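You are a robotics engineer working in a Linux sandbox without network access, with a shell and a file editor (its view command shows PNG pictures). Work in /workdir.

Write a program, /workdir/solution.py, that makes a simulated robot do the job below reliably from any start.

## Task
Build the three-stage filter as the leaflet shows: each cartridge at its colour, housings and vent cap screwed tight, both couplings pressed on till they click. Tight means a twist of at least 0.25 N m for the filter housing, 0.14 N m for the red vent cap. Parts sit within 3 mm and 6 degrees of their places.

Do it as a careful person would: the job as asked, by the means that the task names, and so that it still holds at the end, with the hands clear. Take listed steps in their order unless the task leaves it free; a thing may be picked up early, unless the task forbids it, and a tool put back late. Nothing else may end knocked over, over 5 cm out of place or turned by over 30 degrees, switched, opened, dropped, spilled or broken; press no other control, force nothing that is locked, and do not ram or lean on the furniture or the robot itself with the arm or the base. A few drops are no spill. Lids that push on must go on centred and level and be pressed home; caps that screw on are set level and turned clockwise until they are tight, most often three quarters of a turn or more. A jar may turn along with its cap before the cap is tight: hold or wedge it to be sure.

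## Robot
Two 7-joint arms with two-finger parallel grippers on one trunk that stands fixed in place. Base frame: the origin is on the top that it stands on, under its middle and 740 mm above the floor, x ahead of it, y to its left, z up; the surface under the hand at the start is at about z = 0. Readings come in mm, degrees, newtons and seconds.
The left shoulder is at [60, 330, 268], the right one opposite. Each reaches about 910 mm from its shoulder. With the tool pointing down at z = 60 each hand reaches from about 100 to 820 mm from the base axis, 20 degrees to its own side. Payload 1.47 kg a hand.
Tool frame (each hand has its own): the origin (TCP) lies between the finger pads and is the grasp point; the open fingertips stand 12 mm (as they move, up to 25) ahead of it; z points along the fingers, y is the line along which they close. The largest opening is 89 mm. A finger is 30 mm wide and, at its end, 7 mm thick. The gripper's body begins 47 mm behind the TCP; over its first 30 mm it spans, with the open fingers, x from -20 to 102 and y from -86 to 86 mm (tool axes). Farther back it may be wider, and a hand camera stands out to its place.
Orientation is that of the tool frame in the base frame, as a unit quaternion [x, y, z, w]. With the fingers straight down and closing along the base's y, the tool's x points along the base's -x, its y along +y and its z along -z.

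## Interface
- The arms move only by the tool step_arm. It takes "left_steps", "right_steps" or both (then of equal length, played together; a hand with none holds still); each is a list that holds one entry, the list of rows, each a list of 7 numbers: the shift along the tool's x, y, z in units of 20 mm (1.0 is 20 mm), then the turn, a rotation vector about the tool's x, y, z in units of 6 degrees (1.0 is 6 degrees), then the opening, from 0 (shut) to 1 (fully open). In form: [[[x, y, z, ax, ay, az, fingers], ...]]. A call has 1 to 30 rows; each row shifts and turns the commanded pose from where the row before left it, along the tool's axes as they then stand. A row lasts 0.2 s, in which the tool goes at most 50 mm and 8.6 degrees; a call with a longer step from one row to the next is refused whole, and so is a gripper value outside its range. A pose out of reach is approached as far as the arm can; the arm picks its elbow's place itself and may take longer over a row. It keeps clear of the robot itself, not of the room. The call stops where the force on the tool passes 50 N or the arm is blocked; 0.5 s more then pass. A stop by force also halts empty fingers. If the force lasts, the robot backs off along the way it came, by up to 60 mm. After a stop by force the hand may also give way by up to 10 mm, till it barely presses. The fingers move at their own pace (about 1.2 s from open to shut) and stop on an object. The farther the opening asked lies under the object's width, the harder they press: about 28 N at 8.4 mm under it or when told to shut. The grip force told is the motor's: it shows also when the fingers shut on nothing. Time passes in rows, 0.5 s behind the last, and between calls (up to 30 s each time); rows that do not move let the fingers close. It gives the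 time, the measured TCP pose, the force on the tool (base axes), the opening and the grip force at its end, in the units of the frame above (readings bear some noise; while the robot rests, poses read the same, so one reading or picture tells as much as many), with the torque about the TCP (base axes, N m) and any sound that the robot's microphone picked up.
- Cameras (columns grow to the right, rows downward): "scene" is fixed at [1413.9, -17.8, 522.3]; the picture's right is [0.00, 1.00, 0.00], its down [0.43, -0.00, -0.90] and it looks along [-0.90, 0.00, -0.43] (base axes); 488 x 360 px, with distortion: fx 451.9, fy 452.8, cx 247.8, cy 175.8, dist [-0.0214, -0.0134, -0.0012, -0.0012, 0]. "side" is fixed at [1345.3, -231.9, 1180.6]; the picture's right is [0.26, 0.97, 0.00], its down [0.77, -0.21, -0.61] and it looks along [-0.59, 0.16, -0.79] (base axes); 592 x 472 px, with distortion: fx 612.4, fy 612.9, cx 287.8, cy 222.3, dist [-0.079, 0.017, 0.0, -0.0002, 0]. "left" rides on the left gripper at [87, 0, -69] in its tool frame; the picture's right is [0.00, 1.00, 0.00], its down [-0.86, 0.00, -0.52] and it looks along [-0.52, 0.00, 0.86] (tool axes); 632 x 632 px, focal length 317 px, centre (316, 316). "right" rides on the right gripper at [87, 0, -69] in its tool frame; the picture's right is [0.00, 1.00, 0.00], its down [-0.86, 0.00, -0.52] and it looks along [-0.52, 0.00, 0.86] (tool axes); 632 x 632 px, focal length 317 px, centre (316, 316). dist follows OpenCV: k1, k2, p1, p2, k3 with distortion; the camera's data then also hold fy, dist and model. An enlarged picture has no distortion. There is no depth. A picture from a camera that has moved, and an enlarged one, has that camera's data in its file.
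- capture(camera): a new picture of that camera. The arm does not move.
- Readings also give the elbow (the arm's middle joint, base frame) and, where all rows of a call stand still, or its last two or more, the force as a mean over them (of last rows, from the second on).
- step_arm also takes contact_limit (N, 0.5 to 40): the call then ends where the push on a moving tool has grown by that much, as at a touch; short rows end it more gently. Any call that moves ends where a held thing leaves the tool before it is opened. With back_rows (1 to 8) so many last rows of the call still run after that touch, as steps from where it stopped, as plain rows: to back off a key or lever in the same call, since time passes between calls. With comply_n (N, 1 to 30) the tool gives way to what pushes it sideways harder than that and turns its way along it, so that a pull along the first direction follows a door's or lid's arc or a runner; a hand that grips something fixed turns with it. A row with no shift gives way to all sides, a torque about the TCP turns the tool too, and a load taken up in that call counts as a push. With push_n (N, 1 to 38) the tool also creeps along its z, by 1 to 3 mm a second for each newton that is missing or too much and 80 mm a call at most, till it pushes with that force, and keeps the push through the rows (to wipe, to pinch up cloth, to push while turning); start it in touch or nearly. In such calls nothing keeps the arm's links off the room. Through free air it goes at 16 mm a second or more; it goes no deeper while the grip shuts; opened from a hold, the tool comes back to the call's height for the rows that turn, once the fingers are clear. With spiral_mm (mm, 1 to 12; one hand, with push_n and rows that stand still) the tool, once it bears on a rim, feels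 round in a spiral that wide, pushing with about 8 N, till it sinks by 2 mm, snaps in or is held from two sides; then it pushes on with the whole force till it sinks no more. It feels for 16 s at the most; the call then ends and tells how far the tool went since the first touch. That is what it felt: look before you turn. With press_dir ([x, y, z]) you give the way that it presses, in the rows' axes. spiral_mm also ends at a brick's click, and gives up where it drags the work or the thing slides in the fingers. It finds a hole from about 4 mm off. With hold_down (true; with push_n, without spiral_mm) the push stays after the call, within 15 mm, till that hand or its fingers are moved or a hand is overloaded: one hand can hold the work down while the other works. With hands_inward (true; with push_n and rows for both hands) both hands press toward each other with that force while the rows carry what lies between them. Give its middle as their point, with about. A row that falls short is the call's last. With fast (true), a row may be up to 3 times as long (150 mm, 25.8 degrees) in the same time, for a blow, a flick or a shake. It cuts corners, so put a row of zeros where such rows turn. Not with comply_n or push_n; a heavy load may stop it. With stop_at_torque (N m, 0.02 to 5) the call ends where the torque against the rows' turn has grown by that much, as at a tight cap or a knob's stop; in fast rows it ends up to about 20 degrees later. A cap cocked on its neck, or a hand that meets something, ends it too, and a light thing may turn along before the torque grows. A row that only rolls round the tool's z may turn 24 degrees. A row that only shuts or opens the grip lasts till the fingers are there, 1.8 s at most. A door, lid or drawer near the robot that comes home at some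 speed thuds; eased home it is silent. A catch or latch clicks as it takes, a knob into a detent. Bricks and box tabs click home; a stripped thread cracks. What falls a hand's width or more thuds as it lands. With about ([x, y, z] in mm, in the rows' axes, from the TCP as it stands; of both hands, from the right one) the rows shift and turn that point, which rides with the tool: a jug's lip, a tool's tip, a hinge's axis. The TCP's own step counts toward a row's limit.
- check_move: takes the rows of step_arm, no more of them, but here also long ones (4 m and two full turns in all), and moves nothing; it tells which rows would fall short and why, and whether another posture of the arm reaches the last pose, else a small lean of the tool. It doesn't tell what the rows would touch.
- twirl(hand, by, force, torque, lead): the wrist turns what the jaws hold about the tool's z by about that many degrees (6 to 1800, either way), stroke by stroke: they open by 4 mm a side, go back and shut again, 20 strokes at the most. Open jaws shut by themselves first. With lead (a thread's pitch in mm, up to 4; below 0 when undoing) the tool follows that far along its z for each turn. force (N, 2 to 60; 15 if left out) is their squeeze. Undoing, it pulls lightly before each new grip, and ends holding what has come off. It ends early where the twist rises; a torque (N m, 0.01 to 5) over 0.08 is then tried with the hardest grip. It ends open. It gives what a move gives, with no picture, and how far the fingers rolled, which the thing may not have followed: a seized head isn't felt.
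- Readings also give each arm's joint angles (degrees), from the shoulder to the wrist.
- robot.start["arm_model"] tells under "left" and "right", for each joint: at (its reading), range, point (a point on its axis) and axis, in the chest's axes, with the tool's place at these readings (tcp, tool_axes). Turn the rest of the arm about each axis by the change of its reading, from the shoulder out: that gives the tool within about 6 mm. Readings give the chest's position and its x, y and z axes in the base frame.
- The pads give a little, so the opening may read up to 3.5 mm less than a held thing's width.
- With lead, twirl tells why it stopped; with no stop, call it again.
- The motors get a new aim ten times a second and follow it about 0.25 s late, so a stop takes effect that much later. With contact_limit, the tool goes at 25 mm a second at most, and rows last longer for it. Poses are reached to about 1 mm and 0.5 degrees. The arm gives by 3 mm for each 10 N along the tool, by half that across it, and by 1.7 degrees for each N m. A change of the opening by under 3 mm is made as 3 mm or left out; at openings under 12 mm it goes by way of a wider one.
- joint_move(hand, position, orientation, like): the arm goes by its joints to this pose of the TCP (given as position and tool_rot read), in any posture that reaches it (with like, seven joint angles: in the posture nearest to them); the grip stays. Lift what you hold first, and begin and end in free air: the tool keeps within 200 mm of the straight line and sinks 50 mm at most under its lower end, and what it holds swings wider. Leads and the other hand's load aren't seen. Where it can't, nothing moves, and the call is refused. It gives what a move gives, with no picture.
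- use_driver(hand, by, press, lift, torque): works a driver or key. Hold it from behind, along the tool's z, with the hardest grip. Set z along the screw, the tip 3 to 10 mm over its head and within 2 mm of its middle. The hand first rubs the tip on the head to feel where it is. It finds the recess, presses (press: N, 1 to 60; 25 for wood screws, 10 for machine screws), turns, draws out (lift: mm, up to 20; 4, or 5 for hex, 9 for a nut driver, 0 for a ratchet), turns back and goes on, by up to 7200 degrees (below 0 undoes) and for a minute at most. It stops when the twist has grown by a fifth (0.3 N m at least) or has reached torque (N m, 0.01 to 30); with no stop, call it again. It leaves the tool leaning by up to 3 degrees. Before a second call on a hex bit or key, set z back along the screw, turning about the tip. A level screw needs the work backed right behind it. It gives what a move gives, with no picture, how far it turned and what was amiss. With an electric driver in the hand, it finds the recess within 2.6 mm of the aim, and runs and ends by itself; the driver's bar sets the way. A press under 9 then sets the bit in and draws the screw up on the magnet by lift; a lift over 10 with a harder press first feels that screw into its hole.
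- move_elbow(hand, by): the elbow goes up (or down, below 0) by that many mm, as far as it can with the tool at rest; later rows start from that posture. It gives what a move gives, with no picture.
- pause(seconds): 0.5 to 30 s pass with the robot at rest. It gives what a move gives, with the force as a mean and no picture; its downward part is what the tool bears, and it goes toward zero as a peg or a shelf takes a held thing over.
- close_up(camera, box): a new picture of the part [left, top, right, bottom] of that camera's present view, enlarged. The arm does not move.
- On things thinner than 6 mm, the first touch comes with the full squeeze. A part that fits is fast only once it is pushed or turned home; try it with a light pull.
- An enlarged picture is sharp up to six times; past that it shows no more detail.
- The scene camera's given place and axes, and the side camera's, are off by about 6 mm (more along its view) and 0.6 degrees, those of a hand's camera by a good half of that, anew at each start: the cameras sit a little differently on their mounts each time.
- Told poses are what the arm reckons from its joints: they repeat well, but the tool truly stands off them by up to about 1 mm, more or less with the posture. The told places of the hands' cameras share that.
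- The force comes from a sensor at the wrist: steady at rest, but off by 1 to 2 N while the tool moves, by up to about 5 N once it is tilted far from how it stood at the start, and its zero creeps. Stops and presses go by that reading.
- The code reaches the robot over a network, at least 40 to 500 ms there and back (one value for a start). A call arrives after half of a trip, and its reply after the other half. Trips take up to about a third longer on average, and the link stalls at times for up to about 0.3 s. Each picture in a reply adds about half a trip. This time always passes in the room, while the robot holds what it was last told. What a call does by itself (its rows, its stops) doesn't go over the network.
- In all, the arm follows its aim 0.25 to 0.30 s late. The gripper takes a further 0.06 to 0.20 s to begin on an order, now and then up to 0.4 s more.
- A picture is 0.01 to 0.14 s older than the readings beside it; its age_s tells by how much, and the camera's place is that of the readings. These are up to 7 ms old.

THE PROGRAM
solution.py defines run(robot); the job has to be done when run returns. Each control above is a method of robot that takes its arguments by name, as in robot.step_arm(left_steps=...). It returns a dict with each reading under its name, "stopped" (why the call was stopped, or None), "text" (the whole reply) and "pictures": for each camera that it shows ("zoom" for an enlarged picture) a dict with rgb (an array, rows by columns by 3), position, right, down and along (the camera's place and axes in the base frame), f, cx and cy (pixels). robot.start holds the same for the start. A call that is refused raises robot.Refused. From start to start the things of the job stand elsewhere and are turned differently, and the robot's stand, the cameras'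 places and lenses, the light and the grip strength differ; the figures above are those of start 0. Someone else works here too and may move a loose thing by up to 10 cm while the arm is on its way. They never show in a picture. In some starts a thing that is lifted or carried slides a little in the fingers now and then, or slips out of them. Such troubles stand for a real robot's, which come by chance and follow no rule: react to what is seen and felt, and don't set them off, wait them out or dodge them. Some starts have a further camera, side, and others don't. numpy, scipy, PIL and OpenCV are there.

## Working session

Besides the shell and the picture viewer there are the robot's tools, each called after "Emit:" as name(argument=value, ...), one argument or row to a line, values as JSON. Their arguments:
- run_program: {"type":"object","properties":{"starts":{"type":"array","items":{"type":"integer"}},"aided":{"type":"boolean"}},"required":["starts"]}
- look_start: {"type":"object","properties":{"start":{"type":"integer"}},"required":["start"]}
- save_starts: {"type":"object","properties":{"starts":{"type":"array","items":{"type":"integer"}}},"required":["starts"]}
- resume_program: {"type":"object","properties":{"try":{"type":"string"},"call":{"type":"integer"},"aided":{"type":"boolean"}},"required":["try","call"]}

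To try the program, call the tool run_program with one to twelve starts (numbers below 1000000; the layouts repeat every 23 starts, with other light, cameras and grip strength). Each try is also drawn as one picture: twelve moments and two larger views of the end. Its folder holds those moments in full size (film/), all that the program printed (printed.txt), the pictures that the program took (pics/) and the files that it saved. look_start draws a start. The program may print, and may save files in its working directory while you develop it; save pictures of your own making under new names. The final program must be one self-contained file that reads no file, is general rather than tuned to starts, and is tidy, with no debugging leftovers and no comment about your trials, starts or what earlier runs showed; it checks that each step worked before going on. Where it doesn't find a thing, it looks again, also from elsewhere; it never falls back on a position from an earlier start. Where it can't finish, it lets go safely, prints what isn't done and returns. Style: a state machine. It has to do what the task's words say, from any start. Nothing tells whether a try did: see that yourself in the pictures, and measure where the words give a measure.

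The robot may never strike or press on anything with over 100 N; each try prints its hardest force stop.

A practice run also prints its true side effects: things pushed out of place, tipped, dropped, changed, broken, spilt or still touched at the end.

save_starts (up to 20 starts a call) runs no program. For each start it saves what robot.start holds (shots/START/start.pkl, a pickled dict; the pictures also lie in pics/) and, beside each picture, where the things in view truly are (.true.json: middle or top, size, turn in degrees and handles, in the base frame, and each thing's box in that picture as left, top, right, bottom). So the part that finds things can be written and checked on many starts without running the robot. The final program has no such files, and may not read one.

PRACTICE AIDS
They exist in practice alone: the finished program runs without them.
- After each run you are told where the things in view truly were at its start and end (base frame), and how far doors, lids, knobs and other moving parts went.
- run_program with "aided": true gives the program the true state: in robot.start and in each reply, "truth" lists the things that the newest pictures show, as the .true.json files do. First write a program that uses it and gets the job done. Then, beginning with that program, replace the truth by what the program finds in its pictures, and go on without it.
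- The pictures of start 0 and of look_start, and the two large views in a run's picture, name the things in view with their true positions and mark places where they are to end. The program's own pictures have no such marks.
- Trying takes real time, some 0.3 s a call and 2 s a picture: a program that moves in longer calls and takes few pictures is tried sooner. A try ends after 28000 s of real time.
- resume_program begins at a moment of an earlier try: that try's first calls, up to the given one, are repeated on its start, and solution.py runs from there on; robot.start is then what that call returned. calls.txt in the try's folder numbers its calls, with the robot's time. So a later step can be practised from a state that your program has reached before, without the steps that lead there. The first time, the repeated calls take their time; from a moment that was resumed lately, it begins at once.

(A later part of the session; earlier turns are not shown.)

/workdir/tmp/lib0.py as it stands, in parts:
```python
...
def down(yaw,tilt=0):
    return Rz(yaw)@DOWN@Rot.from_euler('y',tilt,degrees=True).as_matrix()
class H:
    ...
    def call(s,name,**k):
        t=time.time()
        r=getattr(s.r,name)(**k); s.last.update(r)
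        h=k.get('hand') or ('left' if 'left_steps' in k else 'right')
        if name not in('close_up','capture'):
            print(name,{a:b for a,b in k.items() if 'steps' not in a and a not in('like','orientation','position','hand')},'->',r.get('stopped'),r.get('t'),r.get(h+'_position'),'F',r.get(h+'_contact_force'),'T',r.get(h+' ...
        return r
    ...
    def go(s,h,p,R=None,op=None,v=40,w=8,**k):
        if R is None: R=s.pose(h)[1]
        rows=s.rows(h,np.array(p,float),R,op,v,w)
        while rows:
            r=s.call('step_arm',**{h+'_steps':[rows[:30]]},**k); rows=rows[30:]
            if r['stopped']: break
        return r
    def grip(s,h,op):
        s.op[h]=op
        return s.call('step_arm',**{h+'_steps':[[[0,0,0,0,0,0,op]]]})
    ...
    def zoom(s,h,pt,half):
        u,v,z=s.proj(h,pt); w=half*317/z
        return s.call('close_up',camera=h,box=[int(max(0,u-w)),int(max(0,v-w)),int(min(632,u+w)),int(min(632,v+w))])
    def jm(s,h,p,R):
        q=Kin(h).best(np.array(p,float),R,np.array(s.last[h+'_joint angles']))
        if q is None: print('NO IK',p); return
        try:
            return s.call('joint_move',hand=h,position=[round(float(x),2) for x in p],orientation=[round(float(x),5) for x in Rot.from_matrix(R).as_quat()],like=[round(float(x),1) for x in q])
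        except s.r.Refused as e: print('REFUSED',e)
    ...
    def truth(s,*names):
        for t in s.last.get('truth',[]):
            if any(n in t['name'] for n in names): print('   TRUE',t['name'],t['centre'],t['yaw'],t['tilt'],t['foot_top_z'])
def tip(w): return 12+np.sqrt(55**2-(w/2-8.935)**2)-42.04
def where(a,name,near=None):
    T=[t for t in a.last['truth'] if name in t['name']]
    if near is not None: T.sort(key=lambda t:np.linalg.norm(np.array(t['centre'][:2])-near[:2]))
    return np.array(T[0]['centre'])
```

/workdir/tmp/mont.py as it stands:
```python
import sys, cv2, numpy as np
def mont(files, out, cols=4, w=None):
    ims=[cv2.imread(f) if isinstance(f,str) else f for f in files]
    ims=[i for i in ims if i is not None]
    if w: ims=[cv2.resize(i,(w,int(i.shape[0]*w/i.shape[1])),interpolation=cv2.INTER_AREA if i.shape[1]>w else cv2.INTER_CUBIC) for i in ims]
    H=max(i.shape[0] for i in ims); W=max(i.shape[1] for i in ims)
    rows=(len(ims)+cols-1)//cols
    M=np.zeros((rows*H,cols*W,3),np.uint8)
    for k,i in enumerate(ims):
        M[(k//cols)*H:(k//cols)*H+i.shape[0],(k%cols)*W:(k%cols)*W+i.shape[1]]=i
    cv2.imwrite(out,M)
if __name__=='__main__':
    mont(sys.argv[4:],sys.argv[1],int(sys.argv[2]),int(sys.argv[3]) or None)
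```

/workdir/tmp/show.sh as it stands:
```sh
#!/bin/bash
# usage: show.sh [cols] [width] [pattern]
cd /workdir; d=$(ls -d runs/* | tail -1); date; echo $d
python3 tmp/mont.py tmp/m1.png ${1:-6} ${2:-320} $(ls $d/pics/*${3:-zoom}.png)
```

```bash
cd /workdir; tmp/show.sh 7 280; cut -c1-330 $(ls -d runs/* | tail -1)/printed.txt | head -75
```

```text
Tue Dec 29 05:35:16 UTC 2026
runs/009_start0
joint_move {} -> None 2.9 [249.8, 450.2, 400.3] F [0.0, -0.2, -0.1] T [0.04, 0.0, -0.01] op 88.8 0.1 J7 -112.4 | []
joint_move {} -> None 6.7 [499.9, -250.2, 249.5] F [0.1, -0.3, 0.2] T [0.04, 0.01, 0.01] op 88.8 0.1 J7 -8.9 | []
   TRUE red vent cap [600.0, -209.0, 10.0] -119.0 0 [0.0, 20.0]
joint_move {} -> None 8.8 [600.5, -208.6, 160.3] F [0.9, 0.2, 0.4] T [-0.02, 0.12, 0.0] op 88.8 0.0 J7 -6.8 | []
step_arm {} -> None 10.6 [600.2, -208.8, 160.2] F [0.2, -0.2, 0.1] T [0.02, 0.03, 0.0] op 44.9 0.0 J7 -7.2 | []
   TRUE red vent cap [600.0, -209.0, 10.0] -119.0 0 [0.0, 20.0]
step_arm {} -> None 12.3 [600.2, -209.4, 90.0] F [0.3, 0.0, 0.5] T [0.01, 0.06, 0.0] op 44.9 0.1 J7 -7.1 | []
   TRUE red vent cap [600.0, -209.0, 10.0] -119.0 0 [0.0, 20.0]
step_arm {} -> None 14.4 [600.4, -209.5, 33.2] F [0.0, -0.2, 0.0] T [0.02, 0.01, 0.01] op 44.9 0.1 J7 -5.8 | []
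step_arm {} -> None 16.0 [600.0, -209.5, 32.8] F [-0.1, -0.4, 0.1] T [0.03, 0.0, 0.0] op 24.4 27.7 J7 -5.8 | []
step_arm {} -> None 17.4 [599.0, -208.5, 120.1] F [0.1, -0.4, -0.1] T [0.06, 0.01, 0.01] op 24.4 27.7 J7 -6.9 | []
   TRUE red vent cap [599.0, -208.0, 98.0] -118.0 1 [88.0, 108.0]
joint_move {} -> None 20.2 [655.6, 61.0, 100.2] F [-0.1, -0.2, 0.2] T [0.01, -0.02, 0.0] op 24.4 28.0 J7 13.3 | []
step_arm {} -> None 21.3 [656.1, 59.2, 92.6] F [-0.2, 0.0, 0.0] T [0.0, -0.02, 0.01] op 24.4 27.8 J7 13.1 | []
   TRUE red vent cap [656.0, 60.0, 70.0] -118.0 1 [60.0, 80.0]
step_arm {'contact_limit': 4} -> stopped in row 7 (right hand): the force on the tool changed by as much as was asked; the commanded pose now lies on the row's line, as far along as the tool got 24.1 [657.0, 59.9, 81.6] F [1.1, -0.4, 0.4] T [0.03, 0.01, -0.02] op 24.4 27.8 J7 13.3 | ["stopped in row 7 (right hand): the force on 
   TRUE red vent cap [657.0, 60.0, 59.0] -117.0 0 [49.0, 69.0]
twirl {'by': 720, 'force': 15, 'torque': 0.2, 'lead': 1.0} -> None 75.8 [657.1, 60.0, 79.3] F [0.1, -0.1, -0.1] T [0.0, 0.01, 0.0] op 37.6 0.1 J7 14.5 | ['fingers rolled: 720.0', 'strokes: 6']
   TRUE red vent cap [657.0, 60.0, 57.0] -116.0 0 [47.0, 67.0]
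twirl {'by': 720, 'force': 15, 'torque': 0.2, 'lead': 1.0} -> the twist at the wrist rose to the torque asked for 113.3 [657.1, 59.2, 77.9] F [0.0, -0.1, 0.3] T [0.01, -0.01, 0.0] op 37.6 0.0 J7 -42.6 | ['fingers rolled: 356.0', 'strokes: 5', 'stopped: the twist at the wrist rose to the torque asked for']
   TRUE red vent cap [657.0, 60.0, 56.0] -115.0 0 [46.0, 66.0]
twirl {'by': 720, 'force': 15, 'torque': 0.2, 'lead': 1.0} -> the twist at the wrist rose to the torque asked for 126.3 [657.1, 59.4, 77.7] F [0.2, -0.2, 0.4] T [0.01, 0.04, 0.0] op 37.6 0.0 J7 -39.5 | ['fingers rolled: 1.0', 'strokes: 2', 'stopped: the twist at the wrist rose to the torque asked for']
   TRUE red vent cap [657.0, 60.0, 56.0] -118.0 0 [46.0, 66.0]
step_arm {} -> None 127.9 [657.1, 59.4, 77.6] F [0.2, -0.3, 0.4] T [0.04, 0.04, 0.0] op 45.6 0.1 J7 -39.5 | []
step_arm {} -> None 129.2 [655.7, 60.7, 129.6] F [-0.1, 0.0, -0.3] T [-0.02, -0.01, 0.01] op 45.6 0.0 J7 -40.4 | []
   TRUE red vent cap [657.0, 60.0, 56.0] -118.0 0 [46.0, 66.0]
step_arm {} -> None 131.2 [655.8, 60.4, 130.0] F [-0.1, -0.1, -0.2] T [0.0, -0.02, 0.01] op 71.5 0.0 J7 -40.4 | []
joint_move {} -> None 133.5 [598.6, -75.1, 129.8] F [0.2, 0.1, 0.0] T [-0.02, 0.03, 0.01] op 71.5 0.0 J7 24.8 | []
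step_arm {} -> None 135.8 [599.6, -74.9, 36.3] F [0.0, 0.0, 0.3] T [0.0, 0.0, 0.01] op 71.5 0.1 J7 24.5 | []
step_arm {} -> None 137.2 [599.2, -74.9, 36.0] F [0.0, 0.0, 0.4] T [-0.02, 0.02, 0.0] op 58.0 8.4 J7 24.5 | []
pause {'seconds': 1} -> None 139.0 [599.2, -74.9, 36.0] F [-0.1, 0.0, 0.5] T [-0.01, 0.0, 0.0] op 58.0 8.0 J7 24.5 | []
step_arm {} -> stopped in row 6 (right hand): the held thing left the tool; the commanded pose is now the measured one 141.2 [599.9, -74.9, 57.7] F [0.3, 0.0, 0.6] T [0.0, 0.04, 0.0] op 54.4 0.1 J7 24.5 | ['stopped in row 6 (right hand): the held thing left the tool; the commanded pose is now the measured one']
   TRUE red seal ring [430.0, -57.0, 21.0] -6.0 0 [18.0, 23.0]
   TRUE red seal ring [515.0, -66.0, 21.0] -6.0 0 [18.0, 23.0]
   TRUE red seal ring [600.0, -75.0, 21.0] -7.0 0 [18.0, 23.0]
step_arm {} -> None 143.5 [599.3, -74.6, 129.6] F [0.2, 0.4, -0.2] T [-0.07, 0.03, 0.0] op 54.4 0.1 J7 24.8 | []
step_arm {} -> None 145.6 [588.8, 40.5, 131.2] F [0.2, 0.2, 0.3] T [-0.03, 0.04, 0.0] op 54.4 0.0 J7 35.1 | []
step_arm {} -> None 146.8 [590.3, 40.2, 76.5] F [0.5, -0.2, 0.2] T [0.03, 0.07, 0.01] op 54.4 0.0 J7 35.1 | []
   TRUE red seal ring [430.0, -57.0, 21.0] -6.0 0 [18.0, 23.0]
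   TRUE red seal ring [515.0, -66.0, 21.0] -6.0 0 [18.0, 23.0]
   TRUE red seal ring [600.0, -75.0, 21.0] -7.0 0 [18.0, 23.0]
step_arm {'contact_limit': 4} -> None 149.4 [588.1, 40.0, 56.3] F [-0.2, 0.0, 0.3] T [-0.01, -0.02, 0.0] op 54.4 0.0 J7 35.2 | []
step_arm {} -> None 151.4 [588.3, 40.1, 56.5] F [-0.1, -0.1, 0.4] T [0.0, -0.02, 0.0] op 70.3 0.1 J7 35.2 | []
step_arm {} -> None 152.9 [588.4, 40.6, 139.7] F [0.3, -0.1, 0.4] T [0.01, 0.06, 0.0] op 70.3 0.1 J7 35.3 | []
   TRUE red seal ring [430.0, -57.0, 21.0] -6.0 0 [18.0, 23.0]
   TRUE red seal ring [515.0, -66.0, 21.0] -6.0 0 [18.0, 23.0]
   TRUE red seal ring [600.0, -75.0, 21.0] -7.0 0 [18.0, 23.0]
step_arm {} -> None 154.4 [588.6, 40.7, 139.7] F [0.2, -0.1, 0.3] T [0.01, 0.04, 0.01] op 70.3 0.1 J7 35.3 | []
joint_move {} -> None 156.2 [514.4, -66.4, 130.0] F [-0.1, -0.1, 0.2] T [0.01, -0.01, 0.01] op 70.3 0.1 J7 30.1 | []
step_arm {} -> None 158.4 [514.9, -65.6, 36.0] F [-0.3, -0.2, 0.2] T [0.02, -0.05, 0.0] op 70.3 0.1 J7 30.2 | []
step_arm {} -> None 160.6 [514.8, -65.6, 36.4] F [0.0, -0.1, 0.6] T [0.01, 0.01, 0.0] op 58.0 22.0 J7 30.2 | []
pause {'seconds': 1} -> None 162.5 [514.8, -65.6, 36.4] F [0.0, -0.1, 0.6] T [0.0, 0.02, 0.0] op 58.0 21.8 J7 30.2 | []
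step_arm {} -> stopped in row 5 (right hand): the held thing left the tool; the commanded pose is now the measured one 164.4 [514.3, -65.8, 51.2] F [0.2, -0.1, 0.2] T [0.01, 0.04, 0.01] op 49.2 0.1 J7 30.2 | ['stopped in row 5 (right hand): the held thing left the tool; the commanded pose is now the measured one']
   TRUE red seal ring [430.0, -57.0, 21.0] -6.0 0 [18.0, 23.0]
   TRUE red seal ring [514.0, -66.0, 21.0] -7.0 0 [18.0, 23.0]
   TRUE red seal ring [600.0, -75.0, 21.0] -7.0 0 [18.0, 23.0]
step_arm {} -> None 166.9 [514.8, -66.1, 129.5] F [0.1, 0.1, 0.7] T [-0.03, 0.02, 0.0] op 49.2 0.0 J7 30.2 | []
step_arm {} -> None 168.7 [499.3, 40.5, 130.2] F [0.2, -0.4, 0.3] T [0.05, 0.04, 0.01] op 49.2 0.0 J7 41.4 | []
step_arm {} -> None 170.0 [499.3, 41.1, 76.5] F [0.1, -0.2, 0.4] T [0.02, 0.02, 0.01] op 49.2 0.0 J7 41.6 | []
   TRUE red seal ring [430.0, -57.0, 21.0] -6.0 0 [18.0, 23.0]
   TRUE red seal ring [514.0, -66.0, 21.0] -7.0 0 [18.0, 23.0]
   TRUE red seal ring [600.0, -75.0, 21.0] -7.0 0 [18.0, 23.0]
step_arm {'contact_limit': 4} -> None 172.7 [499.1, 39.8, 56.8] F [-0.2, 0.0, 0.6] T [-0.02, -0.03, 0.0] op 49.2 0.0 J7 41.6 | []
step_arm {} -> None 174.6 [499.1, 39.9, 56.8] F [-0.1, 0.1, 0.3] T [-0.02, 0.0, 0.0] op 70.0 0.0 J7 41.6 | []
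step_arm {} -> None 176.1 [498.7, 40.9, 139.7] F [0.1, 0.3, 0.4] T [-0.05, 0.02, 0.01] op 70.0 0.1 J7 41.4 | []
   TRUE red seal ring [430.0, -57.0, 21.0] -6.0 0 [18.0, 23.0]
   TRUE red seal ring [514.0, -66.0, 21.0] -7.0 0 [18.0, 23.0]
   TRUE red seal ring [600.0, -75.0, 21.0] -7.0 0 [18.0, 23.0]
step_arm {} -> None 178.1 [498.6, 40.2, 139.9] F [-0.2, -0.1, 0.5] T [0.01, -0.02, 0.01] op 73.2 0.1 J7 41.3 | []
joint_move {} -> None 179.9 [429.4, -57.2, 130.2] F [0.3, 0.0, 0.4] T [-0.01, 0.06, 0.0] op 73.2 0.0 J7 36.0 | []
step_arm {} -> None 182.3 [430.3, -57.1, 35.9] F [0.4, -0.6, 0.4] T [0.06, 0.06, 0.0] op 73.2 0.0 J7 35.2 | []
step_arm {} -> None 183.7 [430.7, -57.5, 36.2] F [0.4, -0.5, 0.3] T [0.06, 0.05, 0.0] op 58.0 4.5 J7 35.4 | []
pause {'seconds': 1} -> None 185.5 [430.7, -57.5, 36.2] F [0.4, -0.5, 0.4] T [0.06, 0.04, 0.01] op 58.0 4.4 J7 35.4 | []
step_arm {} -> stopped in row 6 (right hand): the held thing left the tool; the commanded pose is now the measured one 187.6 [430.1, -56.3, 55.3] F [0.0, 0.2, 0.4] T [-0.04, 0.0, 0.0] op 55.9 0.1 J7 35.8 | ['stopped in row 6 (right hand): the held thing left the tool; the commanded pose is now the measured one']
   TRUE red seal ring [429.0, -57.0, 21.0] -7.0 0 [18.0, 23.0]
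```

View /workdir/tmp/m1.png

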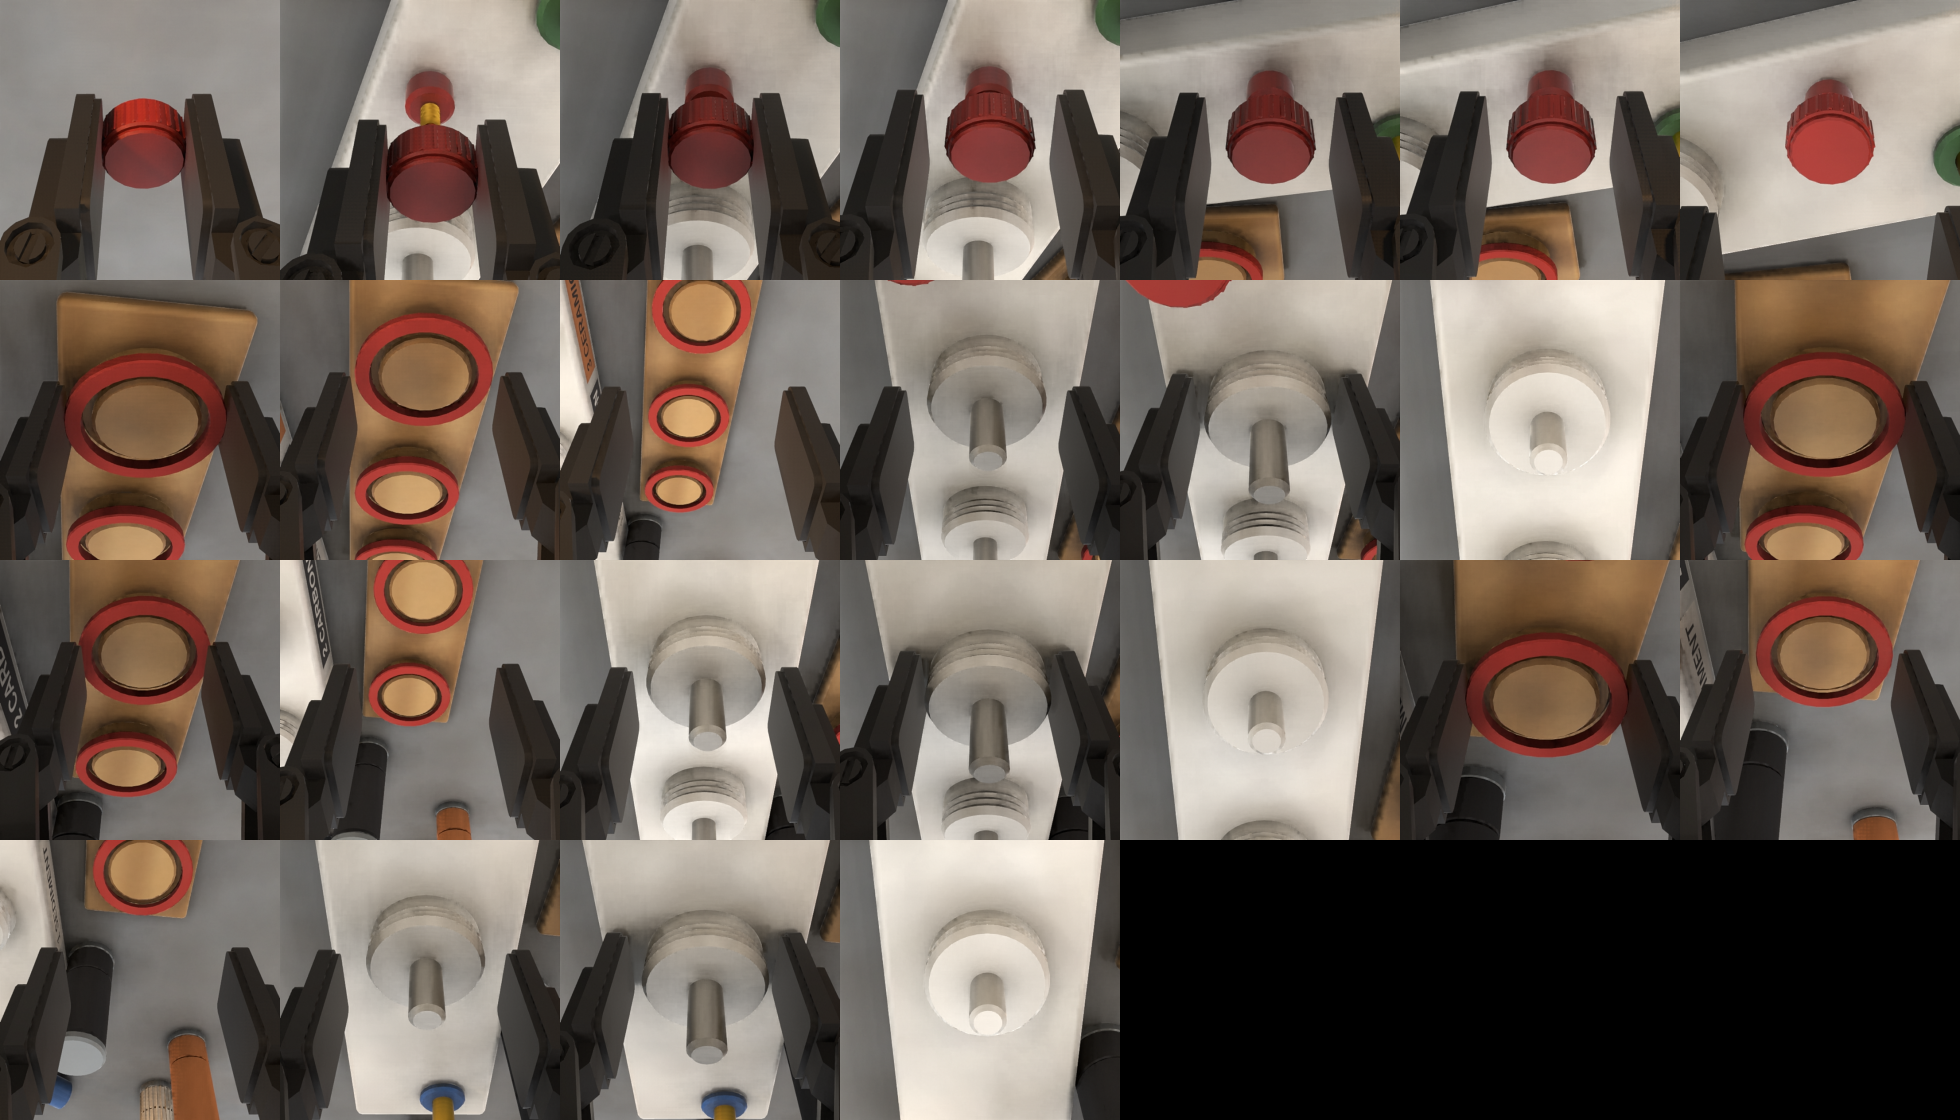

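```bash
cd /workdir; grep -n "" runs/009_start0/calls.txt | sed -n 28,40p; (sed '/__main__/,$d' tmp/kin.py; cat tmp/lib0.py) > solution.py; cat >> solution.py <<'EOF'
def run(robot):
    a=H(robot); h='right'
    a.jm('left',[250,450,400],down(100))
    R=down(90,-35)
    a.jm(h,[500,-250,250],down(90))
    a.jm(h,[514.7,-150,50],R); a.zoom(h,[514.7,-66,15],42)
    a.jm(h,[500,-200,150],down(90))
    R=down(180)
    for c,b,w,z in(((599.4,-75),589,50,18.5),((514.7,-66),499,50,15),((430,-57),409,40,17)):
        a.grip(h,72/89)
        a.jm(h,[*c,130],R); a.zoom(h,[*c,20],50); a.truth('ring')
        a.go(h,[*c,z+tip(58)],R,v=15); a.grip(h,w/89); a.zoom(h,[*c,20],50)
        for i in range(5):
            a.call('step_arm',right_steps=[[[0,0,-.1,0,0,0,a.op[h]]]]); a.zoom(h,[*c,20],50); print(where(a,'ring',c),where(a,'board'))
        a.go(h,[*c,z+tip(58)],R,v=3)
        a.grip(h,72/89)
        a.go(h,[*c,130],R,v=15)
EOF
```

```text
28:28 133.5 s joint_move
29:29 135.8 s step_arm
30:30 137.2 s step_arm
31:31 139.0 s pause
32:32 139.3 s close_up
33:33 141.2 s step_arm
34:34 141.5 s close_up
35:35 143.5 s step_arm
36:36 143.9 s close_up
37:37 145.6 s step_arm
38:38 146.8 s step_arm
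39:39 147.1 s close_up
40:40 149.4 s step_arm
```

Emit:
run_program(
  starts=[0],
  aided=true,
)

```text
start 0: the program ran to its end; ended at 79 s after 62 calls; force stops 0; side effects: none; picture: runs/010_start0/film.png
truly, at the start (base frame, mm): red seal ring middle [430.0, -57.0, 21.0], turned -6.0 degrees; white sediment cartridge middle [168.0, -73.0, 42.0], turned 154.0 degrees; red seal ring middle [515.0, -66.0, 21.0], turned -6.0 degrees; black carbon cartridge middle [345.0, -19.0, 42.0], turned 165.0 degrees; red seal ring middle [599.0, -75.0, 21.0], turned -6.0 degrees; orange ceramic cartridge middle [247.0, -98.0, 42.0], turned -162.0 degrees; filter housing middle [857.0, 59.0, 29.0], turned -76.0 degrees; filter housing middle [871.0, -83.0, 29.0], turned -77.0 degrees; filter housing middle [745.0, -193.0, 29.0], turned 42.0 degrees; blue hose coupling middle [197.0, 36.0, 13.0], turned 46.0 degrees; green hose coupling middle [188.0, 241.0, 13.0], turned -109.0 degrees; red vent cap middle [600.0, -209.0, 10.0], turned -119.0 degrees; filter leaflet middle [615.0, 300.0, 133.0], turned 12.0 degrees; seal board middle [515.0, -66.0, 11.0], turned -6.0 degrees
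truly, at the end (base frame, mm): red seal ring middle [432.0, -68.0, 19.0], turned -8.0 degrees; white sediment cartridge middle [168.0, -73.0, 42.0], turned 154.0 degrees; red seal ring middle [519.0, -62.0, 21.0], turned -11.0 degrees; black carbon cartridge middle [345.0, -19.0, 42.0], turned 165.0 degrees; red seal ring middle [602.0, -76.0, 21.0], turned -9.0 degrees; orange ceramic cartridge middle [247.0, -98.0, 42.0], turned -162.0 degrees; filter housing middle [857.0, 59.0, 29.0], turned -76.0 degrees; filter housing middle [871.0, -83.0, 29.0], turned -77.0 degrees; filter housing middle [745.0, -193.0, 29.0], turned 42.0 degrees; blue hose coupling middle [197.0, 36.0, 13.0], turned 46.0 degrees; green hose coupling middle [188.0, 241.0, 13.0], turned -109.0 degrees; red vent cap middle [600.0, -209.0, 10.0], turned -119.0 degrees; seal board middle [518.0, -65.0, 11.0], turned -8.0 degrees; filter leaflet middle [615.0, 300.0, 133.0], turned 12.0 degrees
e is now the measured one 51.2 [516.0, -65.7, 47.0] F [0.1, -0.7, 0.4] T [0.08, 0.0, -0.02] op 40.8 0.1 J7 30.2 | ['stopped in row 1 (right hand): the held thing left the tool; the commanded pose is now the measured one']
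[516. -63.  20.] [515. -65.  11.]
step_arm {} -> None 53.3 [516.6, -64.9, 44.7] F [-3.0, -2.4, 14.6] T [0.11, 0.16, 0.03] op 51.1 4.2 J7 30.0 | []
step_arm {} -> None 55.2 [516.6, -64.9, 44.3] F [0.1, 0.0, 0.3] T [-0.01, 0.01, -0.01] op 71.5 0.0 J7 29.9 | []
step_arm {} -> None 57.2 [513.7, -66.7, 122.0] F [0.0, -0.3, 0.4] T [0.03, -0.01, 0.0] op 71.5 0.0 J7 30.8 | []
step_arm {} -> None 58.3 [513.6, -66.8, 121.8] F [-0.1, -0.2, 0.2] T [0.01, -0.01, 0.0] op 71.5 0.0 J7 30.8 | []
joint_move {} -> None 59.7 [429.3, -56.6, 129.9] F [0.5, -0.1, 0.2] T [0.01, 0.07, 0.0] op 71.5 0.1 J7 37.2 | []
   TRUE red seal ring [432.0, -53.0, 21.0] -7.0 0 [18.0, 23.0]
   TRUE red seal ring [517.0, -61.0, 21.0] -11.0 0 [18.0, 23.0]
   TRUE red seal ring [600.0, -76.0, 21.0] -9.0 0 [18.0, 23.0]
step_arm {} -> None 62.4 [430.4, -56.8, 37.8] F [0.3, 0.0, 0.1] T [-0.01, 0.05, 0.0] op 71.5 0.1 J7 37.4 | []
step_arm {} -> None 64.0 [430.3, -56.8, 38.1] F [0.1, 0.1, 0.8] T [-0.04, 0.04, 0.01] op 57.6 28.0 J7 37.4 | []
step_arm {} -> None 65.5 [430.1, -56.8, 40.6] F [0.4, 0.1, -0.2] T [-0.03, 0.07, -0.01] op 54.8 28.6 J7 37.3 | []
[431. -57.  22.] [516. -65.  11.]
step_arm {} -> None 67.1 [430.1, -56.9, 42.3] F [0.0, -0.2, -0.2] T [0.03, 0.01, -0.01] op 51.6 26.3 J7 37.3 | []
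[431. -57.  23.] [516. -65.  11.]
step_arm {} -> None 68.5 [430.4, -56.8, 44.4] F [-2.1, -0.3, 5.8] T [-0.02, 0.02, -0.04] op 48.0 21.8 J7 37.3 | []
[431. -64.  19.] [516. -65.  11.]
step_arm {} -> stopped in row 1 (right hand): the held thing left the tool; the commanded pose is now the measured one 69.6 [431.1, -56.6, 45.6] F [-0.6, -0.1, 3.2] T [0.09, 0.02, 0.01] op 40.0 0.4 J7 36.6 | ['stopped in row 1 (right hand): the held thing left the tool; the commanded pose is now the measured one']
[430. -65.  19.] [516. -65.  11.]
step_arm {} -> None 71.0 [430.8, -56.4, 47.6] F [0.0, -0.2, 0.3] T [0.01, 0.0, 0.0] op 39.6 0.1 J7 36.8 | []
[430. -65.  19.] [516. -65.  11.]
step_arm {} -> None 73.8 [432.1, -54.2, 42.8] F [-0.2, 0.4, 8.7] T [0.27, 0.04, 0.0] op 42.4 6.0 J7 36.8 | []
step_arm {} -> None 76.7 [432.3, -55.3, 46.2] F [0.2, 0.0, -0.1] T [-0.01, 0.02, 0.0] op 71.5 0.1 J7 36.9 | []
step_arm {} -> None 78.7 [428.0, -57.7, 122.0] F [-0.1, -0.1, 0.2] T [0.0, 0.0, 0.0] op 71.5 0.0 J7 37.5 | []
```

```bash
cd /workdir; tmp/show.sh 7 280; cut -c1-230 $(ls -d runs/* | tail -1)/printed.txt | grep -v TRUE | head -40; cp $(ls runs/010_start0/pics/*zoom.png | head -1) tmp/m2.png
```

```text
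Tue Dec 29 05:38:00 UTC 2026
runs/010_start0
joint_move {} -> None 2.9 [249.8, 450.2, 400.3] F [0.0, -0.2, -0.1] T [0.04, 0.0, -0.01] op 88.8 0.1 J7 -112.4 | []
joint_move {} -> None 8.8 [500.4, -250.0, 249.9] F [0.2, -0.2, 0.0] T [0.02, 0.03, 0.0] op 88.8 0.1 J7 100.5 | []
joint_move {} -> None 11.0 [514.9, -149.7, 49.5] F [-0.2, -0.2, -0.2] T [0.03, -0.02, -0.02] op 88.8 0.1 J7 53.0 | []
joint_move {} -> None 13.6 [499.7, -199.8, 150.0] F [0.3, 0.3, -0.1] T [-0.03, 0.05, -0.01] op 88.8 0.0 J7 106.0 | []
step_arm {} -> None 15.1 [499.8, -199.8, 150.1] F [0.3, 0.0, -0.1] T [0.0, 0.05, -0.01] op 72.0 0.1 J7 105.9 | []
joint_move {} -> None 17.7 [599.8, -74.8, 130.2] F [0.0, -0.1, 0.3] T [0.02, 0.0, 0.01] op 72.0 0.1 J7 26.0 | []
step_arm {} -> None 20.4 [598.8, -75.0, 38.9] F [-0.1, -0.2, 0.2] T [0.02, -0.01, 0.0] op 72.0 0.0 J7 25.3 | []
step_arm {} -> None 22.5 [599.2, -75.0, 39.6] F [-0.2, 0.1, 0.4] T [-0.02, -0.03, 0.01] op 58.0 24.2 J7 25.4 | []
step_arm {} -> None 24.0 [599.3, -75.2, 42.0] F [-0.1, -0.3, -0.1] T [0.04, -0.02, 0.0] op 55.9 17.2 J7 25.4 | []
[599. -75.  22.] [515. -66.  11.]
step_arm {} -> None 26.0 [599.5, -74.9, 44.2] F [-0.1, -0.5, -0.1] T [0.08, -0.01, 0.0] op 57.1 16.7 J7 25.4 | []
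[599. -75.  22.] [515. -66.  11.]
step_arm {} -> stopped in row 1 (right hand): the held thing left the tool; the commanded pose is now the measured one 27.6 [599.5, -75.1, 45.9] F [0.0, 0.0, 0.3] T [0.01, -0.01, 0.0] op 49.6 0.1 J7 25.4 | ['stopped in row 1 (righ
[599. -74.  21.] [515. -66.  11.]
step_arm {} -> None 29.0 [599.4, -75.3, 47.9] F [0.1, -0.1, -0.1] T [0.01, 0.01, -0.01] op 49.6 0.1 J7 25.4 | []
[599. -74.  21.] [515. -66.  11.]
step_arm {} -> None 30.4 [599.4, -75.0, 49.8] F [-0.1, -0.3, 0.0] T [0.04, -0.01, 0.0] op 49.6 0.0 J7 25.4 | []
[599. -74.  21.] [515. -66.  11.]
step_arm {} -> None 32.4 [600.1, -75.4, 45.3] F [-2.3, -1.5, 8.1] T [-0.15, 0.13, -0.02] op 50.4 2.3 J7 25.8 | []
step_arm {} -> None 34.3 [600.0, -75.3, 45.3] F [0.2, 0.0, 0.2] T [-0.01, 0.02, 0.0] op 71.5 0.0 J7 26.1 | []
step_arm {} -> None 36.3 [598.6, -74.8, 123.8] F [0.2, -0.4, -0.2] T [0.05, 0.04, 0.01] op 71.5 0.0 J7 25.5 | []
step_arm {} -> None 37.3 [598.9, -74.8, 123.7] F [0.2, -0.5, -0.1] T [0.06, 0.04, 0.01] op 71.5 0.1 J7 25.5 | []
joint_move {} -> None 38.8 [514.3, -66.4, 129.9] F [0.1, -0.3, 0.5] T [0.02, 0.02, 0.0] op 71.5 0.0 J7 30.5 | []
step_arm {} -> None 41.5 [515.6, -65.7, 35.9] F [0.2, -0.3, 0.4] T [0.04, 0.02, 0.0] op 71.5 0.1 J7 30.2 | []
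step_arm {} -> None 43.5 [515.6, -65.7, 36.3] F [0.1, -0.4, 0.5] T [0.05, 0.03, 0.01] op 57.6 21.8 J7 30.2 | []
step_arm {} -> None 45.0 [515.5, -65.6, 38.3] F [0.4, -0.3, -0.1] T [0.03, 0.05, -0.01] op 55.9 16.3 J7 30.2 | []
[515. -66.  22.] [515. -66.  11.]
step_arm {} -> None 46.5 [515.5, -65.5, 40.4] F [0.2, -0.1, -0.2] T [0.0, 0.03, 0.0] op 54.0 7.2 J7 30.2 | []
[515. -66.  22.] [515. -66.  11.]
step_arm {} -> None 48.0 [515.6, -65.7, 42.1] F [0.3, -0.1, 0.3] T [0.0, 0.04, 0.0] op 54.4 8.4 J7 30.2 | []
[515. -66.  22.] [515. -66.  11.]
step_arm {} -> None 49.5 [515.6, -65.8, 44.2] F [0.2, -0.2, 0.1] T [0.02, 0.03, 0.0] op 55.2 11.2 J7 30.2 | []
[515. -65.  22.] [515. -66.  11.]
step_arm {} -> stopped in row 1 (right hand): the held thing left the tool; the commanded pose is now the measured one 51.2 [516.0, -65.7, 47.0] F [0.1, -0.7, 0.4] T [0.08, 0.0, -0.02] op 40.8 0.1 J7 30.2 | ['stopped in row 1 (rig
[516. -63.  20.] [515. -65.  11.]
step_arm {} -> None 53.3 [516.6, -64.9, 44.7] F [-3.0, -2.4, 14.6] T [0.11, 0.16, 0.03] op 51.1 4.2 J7 30.0 | []
step_arm {} -> None 55.2 [516.6, -64.9, 44.3] F [0.1, 0.0, 0.3] T [-0.01, 0.01, -0.01] op 71.5 0.0 J7 29.9 | []
step_arm {} -> None 57.2 [513.7, -66.7, 122.0] F [0.0, -0.3, 0.4] T [0.03, -0.01, 0.0] op 71.5 0.0 J7 30.8 | []
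step_arm {} -> None 58.3 [513.6, -66.8, 121.8] F [-0.1, -0.2, 0.2] T [0.01, -0.01, 0.0] op 71.5 0.0 J7 30.8 | []
joint_move {} -> None 59.7 [429.3, -56.6, 129.9] F [0.5, -0.1, 0.2] T [0.01, 0.07, 0.0] op 71.5 0.1 J7 37.2 | []
```

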